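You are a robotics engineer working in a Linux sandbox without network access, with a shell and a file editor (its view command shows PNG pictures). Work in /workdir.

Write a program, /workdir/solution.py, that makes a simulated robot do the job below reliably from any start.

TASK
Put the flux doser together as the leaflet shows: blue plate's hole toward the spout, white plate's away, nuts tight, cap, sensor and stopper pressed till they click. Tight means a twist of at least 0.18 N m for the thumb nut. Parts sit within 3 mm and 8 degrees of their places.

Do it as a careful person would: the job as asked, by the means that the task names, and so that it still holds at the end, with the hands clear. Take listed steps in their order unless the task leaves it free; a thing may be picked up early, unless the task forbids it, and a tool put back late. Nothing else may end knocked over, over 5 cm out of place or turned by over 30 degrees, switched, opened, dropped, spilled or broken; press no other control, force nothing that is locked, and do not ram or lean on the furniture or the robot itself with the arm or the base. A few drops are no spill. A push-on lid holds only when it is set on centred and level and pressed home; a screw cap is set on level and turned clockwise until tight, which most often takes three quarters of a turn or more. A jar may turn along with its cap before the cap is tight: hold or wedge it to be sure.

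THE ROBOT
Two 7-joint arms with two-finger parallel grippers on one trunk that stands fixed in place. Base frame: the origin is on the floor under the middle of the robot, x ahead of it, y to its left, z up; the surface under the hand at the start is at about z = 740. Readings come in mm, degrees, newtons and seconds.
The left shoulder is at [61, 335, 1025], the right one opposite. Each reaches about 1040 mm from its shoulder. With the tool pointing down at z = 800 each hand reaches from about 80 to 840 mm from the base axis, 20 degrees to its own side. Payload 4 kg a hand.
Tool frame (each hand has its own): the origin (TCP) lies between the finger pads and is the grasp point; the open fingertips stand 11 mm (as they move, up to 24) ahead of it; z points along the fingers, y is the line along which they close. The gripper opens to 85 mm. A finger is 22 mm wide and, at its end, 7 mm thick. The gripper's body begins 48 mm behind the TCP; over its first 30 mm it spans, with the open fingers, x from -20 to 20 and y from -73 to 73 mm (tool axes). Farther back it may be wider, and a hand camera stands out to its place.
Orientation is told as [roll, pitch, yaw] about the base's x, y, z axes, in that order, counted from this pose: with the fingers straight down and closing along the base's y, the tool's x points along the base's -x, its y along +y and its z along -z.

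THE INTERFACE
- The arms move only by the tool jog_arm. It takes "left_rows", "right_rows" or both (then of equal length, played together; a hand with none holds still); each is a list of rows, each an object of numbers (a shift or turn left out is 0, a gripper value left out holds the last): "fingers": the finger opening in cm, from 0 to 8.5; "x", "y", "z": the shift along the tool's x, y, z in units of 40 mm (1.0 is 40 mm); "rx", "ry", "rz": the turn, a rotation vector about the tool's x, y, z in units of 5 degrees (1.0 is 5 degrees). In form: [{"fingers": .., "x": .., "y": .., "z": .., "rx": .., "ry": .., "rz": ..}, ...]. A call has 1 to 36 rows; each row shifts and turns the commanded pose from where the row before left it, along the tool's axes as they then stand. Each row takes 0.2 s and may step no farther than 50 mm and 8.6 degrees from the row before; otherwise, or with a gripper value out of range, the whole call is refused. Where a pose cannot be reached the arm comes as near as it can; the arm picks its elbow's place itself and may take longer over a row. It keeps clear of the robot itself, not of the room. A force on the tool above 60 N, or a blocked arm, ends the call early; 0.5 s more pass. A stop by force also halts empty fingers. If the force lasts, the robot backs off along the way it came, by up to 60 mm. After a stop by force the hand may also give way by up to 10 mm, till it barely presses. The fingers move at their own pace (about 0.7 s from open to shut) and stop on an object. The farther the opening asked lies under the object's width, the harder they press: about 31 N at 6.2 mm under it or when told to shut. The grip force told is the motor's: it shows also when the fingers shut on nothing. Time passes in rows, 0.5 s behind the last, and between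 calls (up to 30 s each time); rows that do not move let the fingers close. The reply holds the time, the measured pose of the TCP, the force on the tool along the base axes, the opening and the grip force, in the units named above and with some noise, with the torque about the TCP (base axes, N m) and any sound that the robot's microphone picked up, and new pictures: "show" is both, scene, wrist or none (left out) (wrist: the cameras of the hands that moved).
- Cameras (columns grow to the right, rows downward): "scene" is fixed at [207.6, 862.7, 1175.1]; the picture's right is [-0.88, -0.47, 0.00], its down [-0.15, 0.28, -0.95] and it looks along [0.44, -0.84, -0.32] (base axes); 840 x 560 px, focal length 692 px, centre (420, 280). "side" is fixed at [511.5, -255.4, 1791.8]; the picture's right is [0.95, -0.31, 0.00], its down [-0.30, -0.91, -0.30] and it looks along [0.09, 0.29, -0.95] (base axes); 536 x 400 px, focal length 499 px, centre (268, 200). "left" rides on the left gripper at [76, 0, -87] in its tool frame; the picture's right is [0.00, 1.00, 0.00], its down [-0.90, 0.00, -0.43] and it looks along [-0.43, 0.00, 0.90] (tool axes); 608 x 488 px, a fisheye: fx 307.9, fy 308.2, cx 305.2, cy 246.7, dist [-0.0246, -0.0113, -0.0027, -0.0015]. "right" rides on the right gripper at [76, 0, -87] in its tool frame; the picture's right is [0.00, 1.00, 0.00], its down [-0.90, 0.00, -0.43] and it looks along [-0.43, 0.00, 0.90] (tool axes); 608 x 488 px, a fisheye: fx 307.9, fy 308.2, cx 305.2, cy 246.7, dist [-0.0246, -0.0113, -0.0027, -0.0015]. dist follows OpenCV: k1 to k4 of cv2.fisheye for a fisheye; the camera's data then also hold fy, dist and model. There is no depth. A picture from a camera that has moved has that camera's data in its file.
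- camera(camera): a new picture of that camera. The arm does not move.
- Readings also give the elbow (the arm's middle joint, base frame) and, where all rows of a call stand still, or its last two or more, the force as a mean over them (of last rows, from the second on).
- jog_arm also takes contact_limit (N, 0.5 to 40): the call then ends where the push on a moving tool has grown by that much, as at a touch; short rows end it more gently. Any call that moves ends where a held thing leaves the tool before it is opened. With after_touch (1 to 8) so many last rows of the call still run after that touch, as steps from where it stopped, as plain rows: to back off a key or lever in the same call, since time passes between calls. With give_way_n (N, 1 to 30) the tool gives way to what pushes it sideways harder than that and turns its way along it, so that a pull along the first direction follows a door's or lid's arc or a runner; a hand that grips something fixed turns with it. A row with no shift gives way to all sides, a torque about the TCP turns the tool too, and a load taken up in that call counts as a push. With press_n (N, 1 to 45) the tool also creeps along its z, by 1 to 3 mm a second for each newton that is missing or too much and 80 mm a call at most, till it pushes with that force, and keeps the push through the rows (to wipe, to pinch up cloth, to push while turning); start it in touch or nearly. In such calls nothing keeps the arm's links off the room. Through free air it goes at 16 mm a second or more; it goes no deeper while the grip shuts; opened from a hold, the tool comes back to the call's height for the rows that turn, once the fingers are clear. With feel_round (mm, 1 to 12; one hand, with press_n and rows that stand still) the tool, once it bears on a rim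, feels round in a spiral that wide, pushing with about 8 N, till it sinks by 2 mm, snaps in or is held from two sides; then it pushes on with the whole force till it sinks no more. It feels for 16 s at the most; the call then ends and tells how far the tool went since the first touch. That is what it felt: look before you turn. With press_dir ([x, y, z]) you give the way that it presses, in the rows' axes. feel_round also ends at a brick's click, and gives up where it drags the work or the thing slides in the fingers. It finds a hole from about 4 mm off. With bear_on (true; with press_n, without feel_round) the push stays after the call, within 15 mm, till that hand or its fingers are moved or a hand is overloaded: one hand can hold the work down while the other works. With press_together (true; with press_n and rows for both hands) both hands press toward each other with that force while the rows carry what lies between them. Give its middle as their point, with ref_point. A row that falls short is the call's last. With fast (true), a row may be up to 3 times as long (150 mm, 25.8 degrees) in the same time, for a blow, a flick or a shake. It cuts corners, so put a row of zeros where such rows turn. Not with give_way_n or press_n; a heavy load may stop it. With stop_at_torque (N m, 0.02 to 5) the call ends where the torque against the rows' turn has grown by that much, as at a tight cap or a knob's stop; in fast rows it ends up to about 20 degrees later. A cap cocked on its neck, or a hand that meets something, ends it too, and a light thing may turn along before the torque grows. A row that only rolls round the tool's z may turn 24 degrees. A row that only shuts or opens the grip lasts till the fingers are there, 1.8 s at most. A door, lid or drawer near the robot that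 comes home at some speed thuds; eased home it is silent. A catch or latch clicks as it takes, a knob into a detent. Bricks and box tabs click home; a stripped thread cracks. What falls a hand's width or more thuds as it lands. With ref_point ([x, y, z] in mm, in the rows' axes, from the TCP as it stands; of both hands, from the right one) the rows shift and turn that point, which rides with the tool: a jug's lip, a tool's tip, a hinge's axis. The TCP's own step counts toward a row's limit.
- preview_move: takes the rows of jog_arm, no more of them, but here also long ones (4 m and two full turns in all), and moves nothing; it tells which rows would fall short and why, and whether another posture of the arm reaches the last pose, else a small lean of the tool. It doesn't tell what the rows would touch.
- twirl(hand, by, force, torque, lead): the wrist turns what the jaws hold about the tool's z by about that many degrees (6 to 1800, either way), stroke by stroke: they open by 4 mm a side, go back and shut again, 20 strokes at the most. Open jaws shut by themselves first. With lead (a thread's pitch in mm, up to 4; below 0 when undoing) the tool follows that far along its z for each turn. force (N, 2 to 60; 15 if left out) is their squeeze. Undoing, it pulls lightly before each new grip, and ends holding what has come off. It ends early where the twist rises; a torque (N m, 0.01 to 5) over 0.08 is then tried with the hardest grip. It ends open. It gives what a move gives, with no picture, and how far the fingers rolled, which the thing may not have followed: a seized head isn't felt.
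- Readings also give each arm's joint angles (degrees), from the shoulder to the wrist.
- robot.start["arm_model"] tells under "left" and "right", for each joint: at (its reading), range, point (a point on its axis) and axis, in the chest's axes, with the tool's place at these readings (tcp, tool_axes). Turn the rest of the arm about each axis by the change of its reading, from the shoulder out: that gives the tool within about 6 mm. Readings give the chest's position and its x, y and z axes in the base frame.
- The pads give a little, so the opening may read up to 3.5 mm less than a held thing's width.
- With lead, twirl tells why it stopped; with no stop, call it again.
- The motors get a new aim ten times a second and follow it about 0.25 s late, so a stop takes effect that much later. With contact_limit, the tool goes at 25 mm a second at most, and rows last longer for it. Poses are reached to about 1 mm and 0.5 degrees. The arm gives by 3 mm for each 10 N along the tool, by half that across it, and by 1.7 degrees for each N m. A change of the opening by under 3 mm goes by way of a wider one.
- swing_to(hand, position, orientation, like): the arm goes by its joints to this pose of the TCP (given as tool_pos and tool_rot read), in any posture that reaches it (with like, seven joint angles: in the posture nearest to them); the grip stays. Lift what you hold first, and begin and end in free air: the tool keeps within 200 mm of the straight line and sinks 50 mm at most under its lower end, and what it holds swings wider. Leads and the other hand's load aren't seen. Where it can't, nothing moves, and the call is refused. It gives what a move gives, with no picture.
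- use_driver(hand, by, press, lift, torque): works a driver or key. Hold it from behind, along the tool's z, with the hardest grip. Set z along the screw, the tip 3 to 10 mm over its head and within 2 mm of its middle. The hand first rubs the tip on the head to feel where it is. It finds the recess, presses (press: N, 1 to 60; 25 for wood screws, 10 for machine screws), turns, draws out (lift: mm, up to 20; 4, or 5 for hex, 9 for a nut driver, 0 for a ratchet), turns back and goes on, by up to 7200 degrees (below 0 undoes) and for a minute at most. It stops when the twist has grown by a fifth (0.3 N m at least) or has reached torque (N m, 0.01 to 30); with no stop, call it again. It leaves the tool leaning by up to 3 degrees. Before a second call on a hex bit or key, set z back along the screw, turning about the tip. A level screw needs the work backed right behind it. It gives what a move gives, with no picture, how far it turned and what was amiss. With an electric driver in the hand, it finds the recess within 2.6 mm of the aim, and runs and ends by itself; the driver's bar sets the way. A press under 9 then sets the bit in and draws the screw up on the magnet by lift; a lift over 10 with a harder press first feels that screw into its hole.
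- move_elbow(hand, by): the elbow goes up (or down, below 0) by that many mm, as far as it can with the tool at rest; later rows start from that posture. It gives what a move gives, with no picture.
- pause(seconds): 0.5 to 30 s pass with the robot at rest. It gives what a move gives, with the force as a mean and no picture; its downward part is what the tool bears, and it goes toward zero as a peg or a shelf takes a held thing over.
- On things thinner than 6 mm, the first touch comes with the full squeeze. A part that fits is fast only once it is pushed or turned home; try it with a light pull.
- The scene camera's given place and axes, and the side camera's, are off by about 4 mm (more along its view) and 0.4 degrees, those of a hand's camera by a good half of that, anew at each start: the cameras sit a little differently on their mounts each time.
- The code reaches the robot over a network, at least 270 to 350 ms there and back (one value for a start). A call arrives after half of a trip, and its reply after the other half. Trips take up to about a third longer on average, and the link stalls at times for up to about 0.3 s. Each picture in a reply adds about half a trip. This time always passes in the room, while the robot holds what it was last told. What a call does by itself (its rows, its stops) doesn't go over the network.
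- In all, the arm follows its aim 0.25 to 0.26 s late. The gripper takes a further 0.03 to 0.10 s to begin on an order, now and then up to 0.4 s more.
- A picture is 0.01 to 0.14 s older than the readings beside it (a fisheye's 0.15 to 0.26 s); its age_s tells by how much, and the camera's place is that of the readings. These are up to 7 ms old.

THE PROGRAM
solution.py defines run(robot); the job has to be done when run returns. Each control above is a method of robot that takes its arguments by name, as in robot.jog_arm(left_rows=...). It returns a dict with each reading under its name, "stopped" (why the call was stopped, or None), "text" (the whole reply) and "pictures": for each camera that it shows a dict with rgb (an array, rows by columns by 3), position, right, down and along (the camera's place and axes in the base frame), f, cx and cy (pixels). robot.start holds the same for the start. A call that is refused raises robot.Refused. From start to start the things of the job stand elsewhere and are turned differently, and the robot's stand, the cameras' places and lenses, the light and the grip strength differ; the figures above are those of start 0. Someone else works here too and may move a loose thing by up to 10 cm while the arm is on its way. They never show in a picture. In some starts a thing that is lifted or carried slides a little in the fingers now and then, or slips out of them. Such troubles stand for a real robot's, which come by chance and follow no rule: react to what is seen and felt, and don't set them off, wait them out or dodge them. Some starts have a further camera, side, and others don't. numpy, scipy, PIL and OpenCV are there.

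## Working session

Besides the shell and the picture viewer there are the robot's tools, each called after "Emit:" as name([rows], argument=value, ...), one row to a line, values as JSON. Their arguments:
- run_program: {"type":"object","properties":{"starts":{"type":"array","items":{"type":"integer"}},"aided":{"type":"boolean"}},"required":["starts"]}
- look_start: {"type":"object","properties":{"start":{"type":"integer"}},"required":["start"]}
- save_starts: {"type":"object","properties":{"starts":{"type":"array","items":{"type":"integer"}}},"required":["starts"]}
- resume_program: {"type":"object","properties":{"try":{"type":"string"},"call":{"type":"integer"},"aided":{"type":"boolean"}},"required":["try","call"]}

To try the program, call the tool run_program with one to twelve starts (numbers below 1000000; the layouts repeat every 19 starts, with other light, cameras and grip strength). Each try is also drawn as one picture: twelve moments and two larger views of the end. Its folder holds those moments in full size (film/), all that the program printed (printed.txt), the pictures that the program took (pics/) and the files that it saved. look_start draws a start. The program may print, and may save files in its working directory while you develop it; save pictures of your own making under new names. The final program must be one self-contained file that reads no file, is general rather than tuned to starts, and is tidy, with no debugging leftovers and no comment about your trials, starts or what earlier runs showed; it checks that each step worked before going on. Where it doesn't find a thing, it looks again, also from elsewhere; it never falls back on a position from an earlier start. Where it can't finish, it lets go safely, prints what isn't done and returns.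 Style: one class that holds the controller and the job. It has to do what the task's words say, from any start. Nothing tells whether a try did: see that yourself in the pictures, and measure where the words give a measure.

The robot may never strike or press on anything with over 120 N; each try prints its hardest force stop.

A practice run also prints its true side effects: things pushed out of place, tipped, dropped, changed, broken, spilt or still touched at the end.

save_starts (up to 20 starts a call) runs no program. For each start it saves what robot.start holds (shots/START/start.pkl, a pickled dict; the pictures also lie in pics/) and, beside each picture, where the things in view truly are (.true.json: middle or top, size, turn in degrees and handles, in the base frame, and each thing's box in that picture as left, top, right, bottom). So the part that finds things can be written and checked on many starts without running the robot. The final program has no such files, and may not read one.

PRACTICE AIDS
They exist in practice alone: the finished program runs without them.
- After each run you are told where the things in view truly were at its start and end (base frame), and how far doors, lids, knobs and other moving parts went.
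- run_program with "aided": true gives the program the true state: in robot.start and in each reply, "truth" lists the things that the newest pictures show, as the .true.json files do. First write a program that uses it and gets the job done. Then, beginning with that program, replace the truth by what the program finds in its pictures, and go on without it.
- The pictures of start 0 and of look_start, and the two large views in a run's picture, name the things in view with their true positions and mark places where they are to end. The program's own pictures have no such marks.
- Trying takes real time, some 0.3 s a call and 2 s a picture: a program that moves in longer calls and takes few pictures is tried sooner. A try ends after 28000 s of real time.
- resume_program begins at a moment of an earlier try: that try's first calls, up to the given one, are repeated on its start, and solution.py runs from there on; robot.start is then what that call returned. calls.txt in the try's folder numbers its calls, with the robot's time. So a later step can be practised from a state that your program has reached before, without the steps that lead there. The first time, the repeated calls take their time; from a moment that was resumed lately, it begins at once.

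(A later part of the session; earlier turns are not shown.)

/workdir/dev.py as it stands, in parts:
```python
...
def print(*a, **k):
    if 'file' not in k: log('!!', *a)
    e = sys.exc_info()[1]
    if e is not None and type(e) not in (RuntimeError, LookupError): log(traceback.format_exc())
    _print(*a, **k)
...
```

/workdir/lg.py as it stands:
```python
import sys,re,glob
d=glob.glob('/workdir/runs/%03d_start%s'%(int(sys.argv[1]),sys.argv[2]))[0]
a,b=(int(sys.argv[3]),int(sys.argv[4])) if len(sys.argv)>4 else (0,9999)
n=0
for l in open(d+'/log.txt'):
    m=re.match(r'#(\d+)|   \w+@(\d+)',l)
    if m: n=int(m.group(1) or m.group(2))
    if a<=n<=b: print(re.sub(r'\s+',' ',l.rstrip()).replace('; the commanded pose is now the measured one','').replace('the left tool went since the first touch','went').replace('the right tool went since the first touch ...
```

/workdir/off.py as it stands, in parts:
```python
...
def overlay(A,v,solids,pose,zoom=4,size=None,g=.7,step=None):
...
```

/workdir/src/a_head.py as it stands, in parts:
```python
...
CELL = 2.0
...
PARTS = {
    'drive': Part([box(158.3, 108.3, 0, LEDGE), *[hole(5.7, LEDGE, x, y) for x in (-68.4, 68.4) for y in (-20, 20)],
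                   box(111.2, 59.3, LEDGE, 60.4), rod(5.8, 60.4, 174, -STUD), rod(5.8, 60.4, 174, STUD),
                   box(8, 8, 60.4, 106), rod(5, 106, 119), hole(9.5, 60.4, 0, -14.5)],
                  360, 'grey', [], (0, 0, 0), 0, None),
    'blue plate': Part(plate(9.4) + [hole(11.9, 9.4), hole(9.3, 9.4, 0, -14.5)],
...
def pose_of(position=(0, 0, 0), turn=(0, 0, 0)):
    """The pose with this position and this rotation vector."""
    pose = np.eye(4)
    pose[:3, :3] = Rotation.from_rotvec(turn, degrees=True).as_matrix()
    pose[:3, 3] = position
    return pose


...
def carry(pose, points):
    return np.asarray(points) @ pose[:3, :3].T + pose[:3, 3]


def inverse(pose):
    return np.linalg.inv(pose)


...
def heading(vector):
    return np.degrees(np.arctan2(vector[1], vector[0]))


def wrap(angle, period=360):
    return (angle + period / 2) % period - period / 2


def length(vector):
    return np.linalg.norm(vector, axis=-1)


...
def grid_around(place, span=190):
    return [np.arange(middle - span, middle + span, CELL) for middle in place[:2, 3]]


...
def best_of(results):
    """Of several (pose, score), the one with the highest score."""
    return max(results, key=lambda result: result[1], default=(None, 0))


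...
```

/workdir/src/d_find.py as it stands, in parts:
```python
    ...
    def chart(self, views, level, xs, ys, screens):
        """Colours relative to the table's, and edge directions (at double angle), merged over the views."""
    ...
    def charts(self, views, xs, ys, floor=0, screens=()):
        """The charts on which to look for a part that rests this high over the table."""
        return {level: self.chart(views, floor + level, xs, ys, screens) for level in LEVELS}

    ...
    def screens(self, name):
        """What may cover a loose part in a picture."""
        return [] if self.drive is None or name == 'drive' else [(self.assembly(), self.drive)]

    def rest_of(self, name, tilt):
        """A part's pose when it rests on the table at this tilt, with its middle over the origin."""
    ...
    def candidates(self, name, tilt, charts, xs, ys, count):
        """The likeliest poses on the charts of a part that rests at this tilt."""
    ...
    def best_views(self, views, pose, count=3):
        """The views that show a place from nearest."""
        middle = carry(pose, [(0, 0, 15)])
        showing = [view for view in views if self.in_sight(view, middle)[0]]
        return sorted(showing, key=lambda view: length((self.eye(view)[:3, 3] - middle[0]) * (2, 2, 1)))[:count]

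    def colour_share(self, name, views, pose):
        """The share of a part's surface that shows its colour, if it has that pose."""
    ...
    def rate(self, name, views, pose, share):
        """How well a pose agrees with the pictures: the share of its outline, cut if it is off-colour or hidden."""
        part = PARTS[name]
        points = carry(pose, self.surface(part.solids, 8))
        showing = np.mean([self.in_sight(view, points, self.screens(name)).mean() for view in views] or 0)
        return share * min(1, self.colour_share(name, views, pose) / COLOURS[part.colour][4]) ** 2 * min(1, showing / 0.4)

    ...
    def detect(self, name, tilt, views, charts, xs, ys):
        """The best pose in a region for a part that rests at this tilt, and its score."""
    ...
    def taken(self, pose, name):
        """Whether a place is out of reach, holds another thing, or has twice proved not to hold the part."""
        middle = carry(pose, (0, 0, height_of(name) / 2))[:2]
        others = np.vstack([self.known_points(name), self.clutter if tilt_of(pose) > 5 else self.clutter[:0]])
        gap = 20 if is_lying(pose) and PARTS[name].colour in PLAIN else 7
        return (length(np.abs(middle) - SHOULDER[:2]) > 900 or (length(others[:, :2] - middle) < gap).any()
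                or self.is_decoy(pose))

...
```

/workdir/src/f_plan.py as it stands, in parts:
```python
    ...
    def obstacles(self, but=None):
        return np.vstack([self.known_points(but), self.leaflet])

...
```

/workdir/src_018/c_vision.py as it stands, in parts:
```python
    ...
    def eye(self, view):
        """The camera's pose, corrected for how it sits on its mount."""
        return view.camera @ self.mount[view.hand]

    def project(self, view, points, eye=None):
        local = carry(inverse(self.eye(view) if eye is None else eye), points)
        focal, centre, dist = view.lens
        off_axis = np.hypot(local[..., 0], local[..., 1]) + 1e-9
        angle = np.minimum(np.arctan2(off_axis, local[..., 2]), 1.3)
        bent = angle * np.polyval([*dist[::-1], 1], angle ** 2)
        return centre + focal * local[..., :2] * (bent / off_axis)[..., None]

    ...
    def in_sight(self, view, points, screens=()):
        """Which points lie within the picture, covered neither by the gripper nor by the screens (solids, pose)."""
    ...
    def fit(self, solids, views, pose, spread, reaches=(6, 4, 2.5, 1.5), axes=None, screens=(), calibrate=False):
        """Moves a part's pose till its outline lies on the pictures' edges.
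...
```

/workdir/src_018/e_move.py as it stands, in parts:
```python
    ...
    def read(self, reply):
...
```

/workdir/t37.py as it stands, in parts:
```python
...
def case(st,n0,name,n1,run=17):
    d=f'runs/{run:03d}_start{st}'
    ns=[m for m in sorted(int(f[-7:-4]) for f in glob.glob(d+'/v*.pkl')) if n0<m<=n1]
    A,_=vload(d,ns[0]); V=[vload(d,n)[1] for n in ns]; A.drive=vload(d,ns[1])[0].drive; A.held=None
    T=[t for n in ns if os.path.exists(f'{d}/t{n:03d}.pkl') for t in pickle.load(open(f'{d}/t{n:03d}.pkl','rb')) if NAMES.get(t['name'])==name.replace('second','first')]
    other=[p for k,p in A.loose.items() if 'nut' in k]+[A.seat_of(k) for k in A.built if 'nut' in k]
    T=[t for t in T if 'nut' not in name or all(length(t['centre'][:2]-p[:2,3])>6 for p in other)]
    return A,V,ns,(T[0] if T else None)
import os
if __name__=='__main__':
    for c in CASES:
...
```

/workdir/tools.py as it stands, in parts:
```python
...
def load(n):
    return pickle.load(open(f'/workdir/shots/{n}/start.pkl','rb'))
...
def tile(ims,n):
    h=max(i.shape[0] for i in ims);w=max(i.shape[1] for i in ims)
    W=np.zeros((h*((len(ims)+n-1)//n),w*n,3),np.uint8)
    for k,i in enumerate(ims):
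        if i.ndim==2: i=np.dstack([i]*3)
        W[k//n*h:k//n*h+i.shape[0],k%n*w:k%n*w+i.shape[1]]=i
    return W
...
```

```bash
cd /workdir && export OMP_NUM_THREADS=1 OPENBLAS_NUM_THREADS=1 && cat > t49.py <<'E'
from t37 import *
def crop(A,v,c,size=300,half=32):
    px=A.project(v,np.array([c]))[0]; z=size/(2*half*308/length(A.eye(v)[:3,3]-c))
    M=np.array([[z,0,size/2-z*px[0]],[0,z,size/2-z*px[1]]]); return gam(cv2.warpAffine(v.image,M,(size,size),flags=cv2.INTER_CUBIC),.8).copy()
if __name__=='__main__':
  ims=[]
  for c in ((105,152,'stirrer',168,18),(107,142,'stirrer',158,18)):
    A,V,ns,t=case(*c); print(t); k=0
    for n,v in zip(ns,V):
        if A.in_sight(v,np.array([t['centre']]))[0] and k<6:
            im=crop(A,v,np.array(t['centre'])); cv2.putText(im,'%d d%d'%(n,length(A.eye(v)[:3,3]-t['centre'])),(5,20),0,.6,(255,0,0),1); ims.append(im); k+=1
    ims+=[ims[0]*0]*(6-k)
  cv2.imwrite('o.png',tile(ims,6)[...,::-1])
E
python3 t49.py
```

```text
{'name': 'stirrer', 'centre': [643.0, 4.0, 754.0], 'size': [38.0, 38.0, 16.0], 'yaw': -179.0, 'tilt': 90, 'foot_top_z': [728.0, 781.0]}
{'name': 'stirrer', 'centre': [614.0, -194.0, 754.0], 'size': [38.0, 38.0, 16.0], 'yaw': 95.0, 'tilt': 90, 'foot_top_z': [728.0, 781.0]}
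```

View /workdir/o.png

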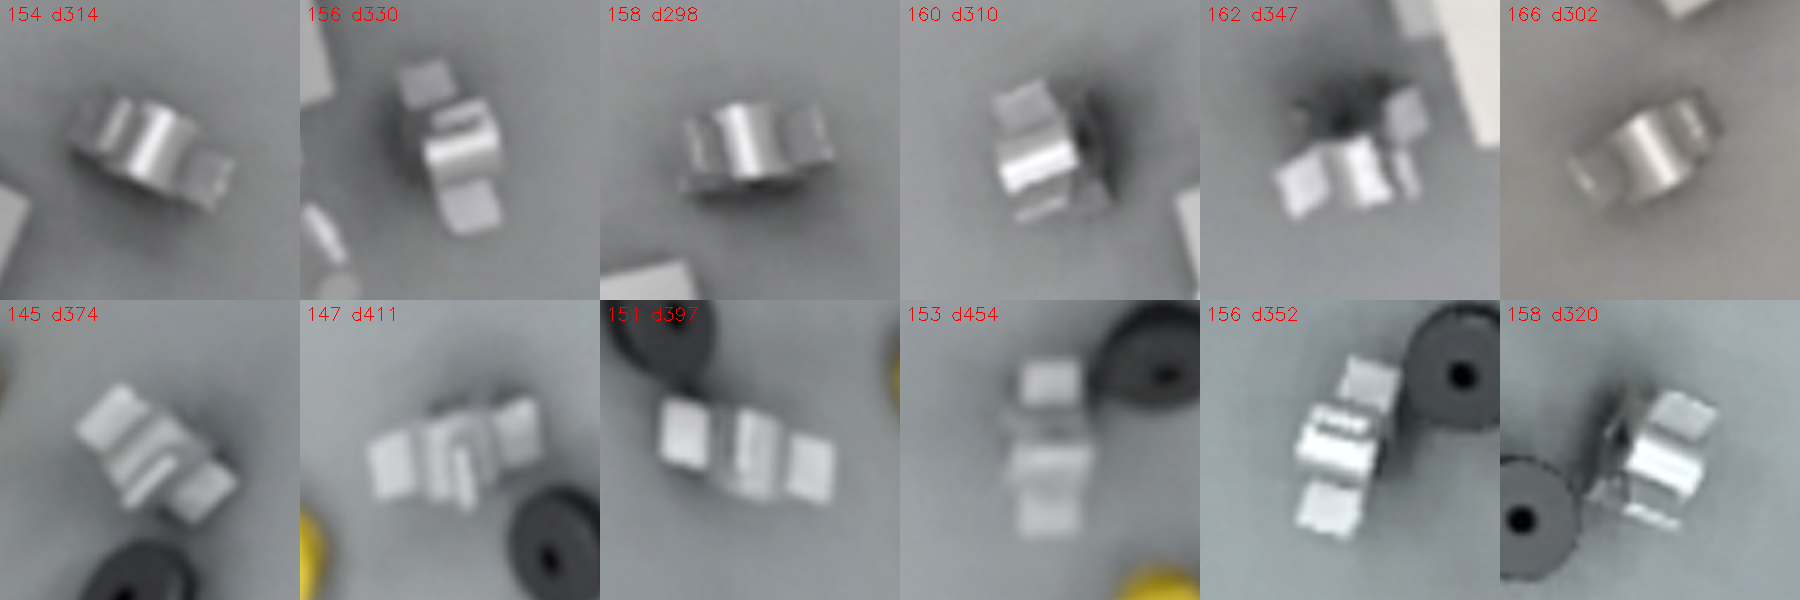

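```bash
cd /workdir && export OMP_NUM_THREADS=1 OPENBLAS_NUM_THREADS=1 && cat > t50.py <<'E'
from t49 import *
ims=[]
for c in ((105,152,'stirrer',168,18),(107,142,'stirrer',158,18)):
    A,V,ns,t=case(*c); name='stirrer'; rest=A.rest_of(name,90); res=[]
    for yaw in range(0,360,15):
        p=pose_of((*t['centre'][:2],0),(0,0,yaw))@rest
        vs=A.best_views(V,p); r=A.fit(PARTS[name].solids,vs,p,(4,4,0,0,0,10),axes=np.eye(4),screens=A.screens(name)); res.append(r)
    print([round(r[1],2) for r in res]); p,s=best_of(res); print(s,A.rate(name,vs,p,s),A.colour_share(name,vs,p),carry(p,(0,0,7.75))-t['centre'],heading(p[:,2]),'taken',A.taken(p,name))
    for v in A.best_views(V,p,6): ims.append(overlay(A,v,PARTS[name].solids,p,None,300,.8)); print('  ',round(A.fit(PARTS[name].solids,[v],p,(1,1,0,0,0,2),(2.5,1.5),axes=np.eye(4))[1],2),end='')
    g=grid_around(pose_of(t['centre']+np.array([40,40,0]))); ch=A.charts(V,*g); cs=A.candidates(name,90,ch,*g,60)
    print('\n cands',[(i,int(length(carry(q,(0,0,7.75))-t['centre'])),int(wrap(heading(q[:,2])-heading(p[:,2]),180)),A.taken(q,name)) for i,q in enumerate(cs) if length(carry(q,(0,0,7.75))-t['centre'])<25], [int(A.taken(q,name)) for q in cs])
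cv2.imwrite('o.png',tile(ims,6)[...,::-1])
E
python3 t50.py
```

```text
[0.29, 0.27, 0.28, 0.29, 0.3, 0.58, 0.58, 0.57, 0.39, 0.31, 0.26, 0.26, 0.31, 0.28, 0.3, 0.29, 0.33, 0.47, 0.46, 0.51, 0.32, 0.28, 0.3, 0.26]
0.5771637494449289 0.5771637494449289 0.9339622641509434 [0.19 0.36 0.32] 91.24834340412171 taken False
   0.65   0.52   0.59   0.43   0.54   0.6
 cands [(54, 14, 10, False)] [0, 1, 0, 0, 0, 1, 1, 0, 1, 0, 0, 1, 1, 1, 1, 1, 1, 1, 0, 0, 1, 0, 1, 0, 0, 1, 0, 0, 0, 1, 1, 1, 1, 0, 1, 1, 0, 0, 0, 0, 0, 0, 0, 0, 0, 1, 0, 0, 0, 1, 1, 0, 1, 0, 0, 1, 0, 0, 0, 0]
[0.49, 0.48, 0.47, 0.33, 0.32, 0.32, 0.33, 0.29, 0.33, 0.34, 0.34, 0.56, 0.56, 0.56, 0.42, 0.35, 0.35, 0.33, 0.33, 0.35, 0.33, 0.29, 0.37, 0.49]
0.5646414361648054 0.5646414361648054 0.9098497495826378 [-0.87  0.49  0.32] -175.8263090379364 taken True
   0.67   0.72   0.59   0.72   0.66   0.68
 cands [(53, 24, -11, np.True_)] [1, 0, 0, 1, 1, 0, 1, 0, 1, 1, 1, 0, 0, 0, 0, 0, 0, 0, 0, 0, 0, 1, 0, 0, 1, 0, 0, 0, 0, 0, 0, 0, 0, 1, 0, 0, 1, 1, 1, 0, 0, 1, 0, 1, 1, 1, 1, 1, 1, 1, 0, 0, 0, 1, 1, 1, 0, 1, 1, 0]
```

View /workdir/o.png

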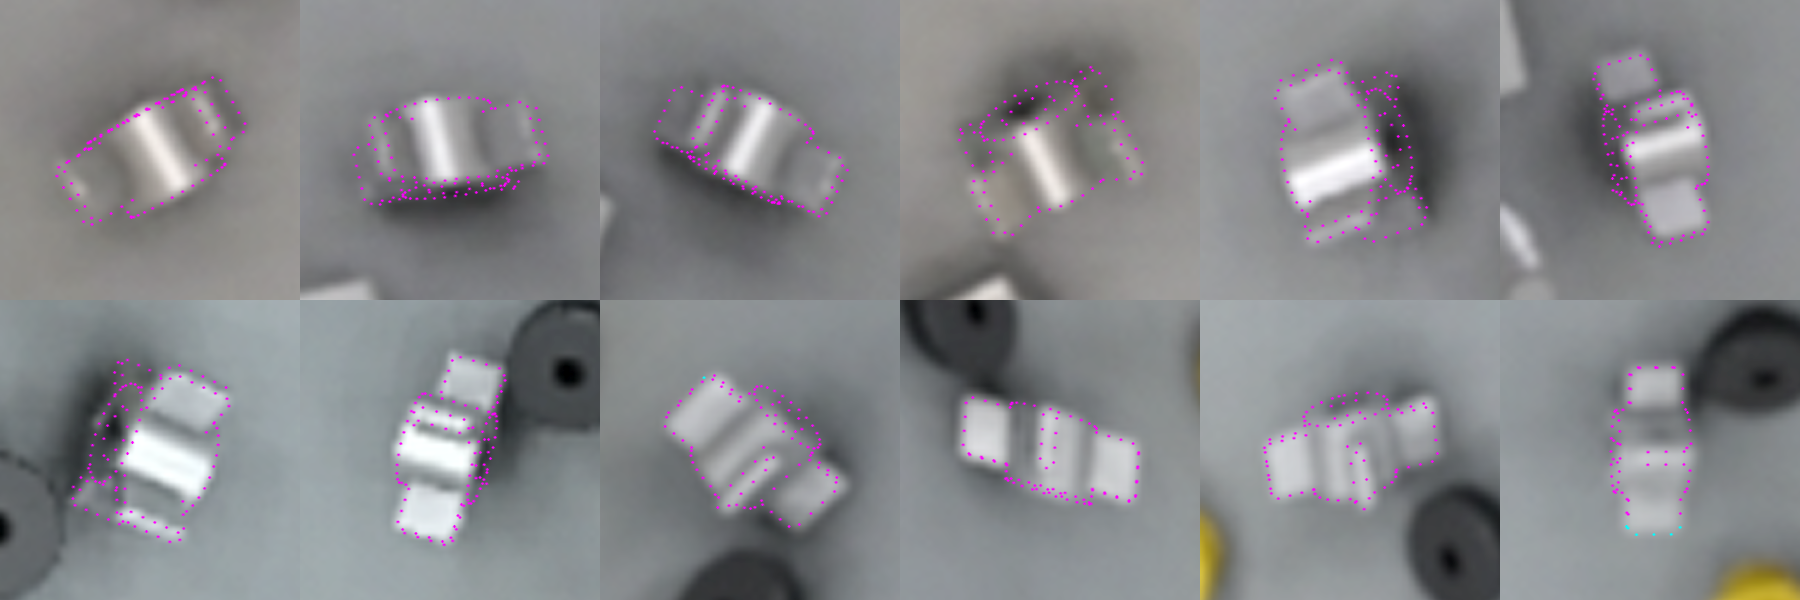

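```bash
cd /workdir && export OMP_NUM_THREADS=1 OPENBLAS_NUM_THREADS=1 && cat > t51.py <<'E'
from t37 import *
import re
def cases():
    out=[]
    for d in sorted(glob.glob('runs/01[5-8]_start*')):
        run,st=int(d[5:8]),int(d.split('start')[1]); L=open(d+'/log.txt').read().split('\n'); n=0; pend=None
        for l in L:
            m=re.match(r'#(\d+) ',l)
            if m: n=int(m.group(1))
            m=re.match(r'!! Trouble: the (.*) slipped',l)
            if m: pend=(m.group(1),n)
            m=re.match(r'\s+detect@(\d+) ',l)
            if m and pend:
                out.append((st,pend[1],pend[0],int(m.group(1)),run)); pend=None
    return out
if __name__=='__main__':
    res=[]
    for c in cases():
        try: A,V,ns,t=case(*c)
        except Exception as e: print(c,'err',e); continue
        if t is None: print(c,'no truth'); continue
        loc=carry(inverse(A.drive),t['centre']); res.append((c,t))
        if t.get('tilt',0)>3 or loc[2]>32: print(c,len(V),loc.round(),t.get('tilt'),end=' | ')
    print(len(res)); pickle.dump(res,open('/tmp/cases.pkl','wb'))
E
python3 t51.py
```

```text
(66, 118, 'stirrer', 125, 15) 2 [274. 169.   8.] 180 | (72, 96, 'stirrer', 103, 15) 3 [-47. 316.   8.] 180 | (78, 96, 'stirrer', 101, 16) 2 [-232.  -39.    8.] 180 | (79, 180, 'second nut', 188, 16) 3 [ 580. -516. -727.] 90 | (100, 50, 'blue plate', 58, 17) 3 [ 53. -95.   5.] 180 | (89, 208, 'second nut', 215, 17) 3 [-241. -540. -681.] 90 | (90, 222, 'second nut', 231, 17) 3 [ -49. -158.    8.] 180 | (90, 355, 'sensor', 362, 17) 3 [40. 65. 10.] 93 | (91, 142, 'holder', 151, 17) 3 [106. 196.   7.] 180 | (91, 242, 'second nut', 251, 17) 3 [-99. 126.  14.] 143 | (92, 281, 'stopper', 290, 17) 3 [ -7.  -1. 170.] 140 | (94, 80, 'housing', 106, 17) 7 [-60.  -7.  76.] 22 | (95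, 92, 'housing', 101, 17) 3 [117.  19.  12.] 167 | (95, 239, 'second nut', 246, 17) 2 [215.   8.   8.] 180 | (95, 332, 'sensor', 340, 17) 3 [-33. 176.   9.] 90 | (96, 175, 'first nut', 180, 17) 2 [121. -83.   8.] 180 | (96, 323, 'stopper', 331, 17) 3 [152. 105.  12.] 109 | (97, 188, 'first nut', 194, 17) 2 [147.  32.   8.] 180 | (97, 216, 'first nut', 223, 17) 2 [143.  72.   8.] 180 | (97, 288, 'second nut', 296, 17) 3 [ 19. -51.  25.] 90 | (98, 176, 'holder', 184, 17) 2 [ 128. -182.   17.] 13 | (98, 205, 'first nut', 214, 17) 3 [ 15.  27. 171.] 180 | (99, 204, 'second nut', 213, 17) 3 [  20. -195.    8.] 180 | (102, 213, 'first nut', 231, 18) 7 [ 27. -23. 171.] 0 | (102, 347, 'sensor', 364, 18) 7 [ 22.  23. 179.] 108 | (103, 50, 'blue plate', 66, 18) 7 [123. -34.  12.] 7 | (103, 103, 'wheel', 118, 18) 7 [ 31. -86.   6.] 180 | (103, 144, 'white plate', 160, 18) 7 [-1.  1. 92.] 0 | (103, 209, 'holder', 232, 18) 9 [-178.  -98.   21.] 161 | (104, 97, 'wheel', 115, 18) 7 [-36. -80.   6.] 180 | (104, 323, 'stopper', 338, 18) 7 [110. 149.  12.] 109 | (105, 75, 'wheel', 91, 18) 7 [-311.  -14.    6.] 180 | (105, 117, 'white plate', 134, 18) 7 [-0.  0. 92.] 0 | (105, 151, 'stirrer', 168, 18) 7 [-101.   72.   14.] 90 | (106, 97, 'housing', 115, 18) 7 [ -12. -113.   17.] 11 | (107, 50, 'blue plate', 65, 18) 7 [-1. -1. 67.] 0 | (107, 141, 'stirrer', 158, 18) 7 [-60. 266.  14.] 90 | (108, 113, 'white plate', 130, 18) 7 [-29.  91.  10.] 174 | (109, 50, 'blue plate', 65, 18) 7 [ 10. -11. 114.] 62 | (110, 72, 'housing', 87, 18) 7 [ 75. 150.   6.] 180 | (110, 184, 'holder', 201, 18) 7 [-252.   80.    7.] 180 | (111, 49, 'blue plate', 65, 18) 7 [-97.  74.  11.] 166 | (111, 221, 'first nut', 237, 18) 7 [ 16.   2. 171.] 0 | (111, 288, 'second nut', 306, 18) 7 [-252. -170.    8.] 180 | (112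, 61, 'wheel', 77, 18) 7 [ -40. -141.    6.] 180 | (112, 178, 'barrel', 195, 18) 7 [   6. -164.   26.] 90 | 96
```

```bash
cd /workdir && export OMP_NUM_THREADS=1 OPENBLAS_NUM_THREADS=1 && cat > t52.py <<'E'
from t49 import *
import sys
def full(c):
    A,V,ns,t=case(*c); d=f'runs/{c[4]:03d}_start{c[0]}'
    s=pickle.load(open(sorted(glob.glob(d+'/state_*.pkl'),key=lambda f:int(f.split('_')[-1][:-4]))[0],'rb')); A.clutter,A.leaflet=s['clutter'],s['leaflet']
    A.loose.pop(c[2],None)
    return A,V,ns,t
def spots(A,name,V,xs,ys):
    colours,tensor,seen=A.chart(V,15,xs,ys,A.screens(name))
    grid=np.stack(np.broadcast_arrays(xs[:,None],ys[None]),-1)
    known=np.vstack([A.obstacles(name),A.clutter])[:,:2]
    bare=(cKDTree(known).query(grid,distance_upper_bound=30)[0]>8)&seen
    lg=np.log(colours+1e-3); odd=np.minimum(np.abs(lg-cv2.GaussianBlur(lg,(0,0),10)).max(2),.25)*bare
    odd=odd.astype(np.float32); merit=cv2.GaussianBlur(odd,(0,0),5)-cv2.GaussianBlur(odd,(0,0),14)
    peaks=np.argwhere((merit==cv2.dilate(merit,np.ones((15,15))))&bare)
    peaks=sorted(peaks,key=lambda p:-merit[tuple(p)])
    return [(grid[tuple(p)],merit[tuple(p)]) for p in peaks],colours,odd,merit
if __name__=='__main__':
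  ims=[]
  for c in ((105,151,'stirrer',168,18),(107,141,'stirrer',158,18),(112,178,'barrel',195,18),(103,209,'holder',232,18)):
    A,V,ns,t=full(c); g=grid_around(pose_of(t['centre']+np.array([40,-30,0])))
    S,col,odd,merit=spots(A,c[2],V,*g)
    print(c,[(int(length(p-t['centre'][:2])),round(float(m),3)) for p,m in S[:8]])
    for im in (np.clip(col*128,0,255),np.dstack([odd*1000]*3),np.dstack([np.clip(merit*3000,0,255)]*3)): ims.append(cv2.resize(im.astype(np.uint8),None,fx=1.5,fy=1.5))
  cv2.imwrite('o.png',tile(ims,6)[...,::-1])
E
python3 t52.py
```

```text
(105, 151, 'stirrer', 168, 18) [(10, 0.106), (277, 0.082), (211, 0.049), (178, 0.048), (135, 0.045), (220, 0.043), (116, 0.037), (125, 0.035)]
(107, 141, 'stirrer', 158, 18) [(140, 0.118), (99, 0.102), (185, 0.092), (2, 0.09), (265, 0.07), (228, 0.066), (258, 0.064), (119, 0.054)]
(112, 178, 'barrel', 195, 18) [(253, 0.059), (273, 0.054), (23, 0.045), (99, 0.043), (96, 0.041), (209, 0.036), (125, 0.031), (70, 0.031)]
(103, 209, 'holder', 232, 18) [(275, 0.089), (80, 0.082), (60, 0.081), (64, 0.079), (73, 0.077), (48, 0.071), (68, 0.07), (165, 0.063)]
```

View /workdir/o.png

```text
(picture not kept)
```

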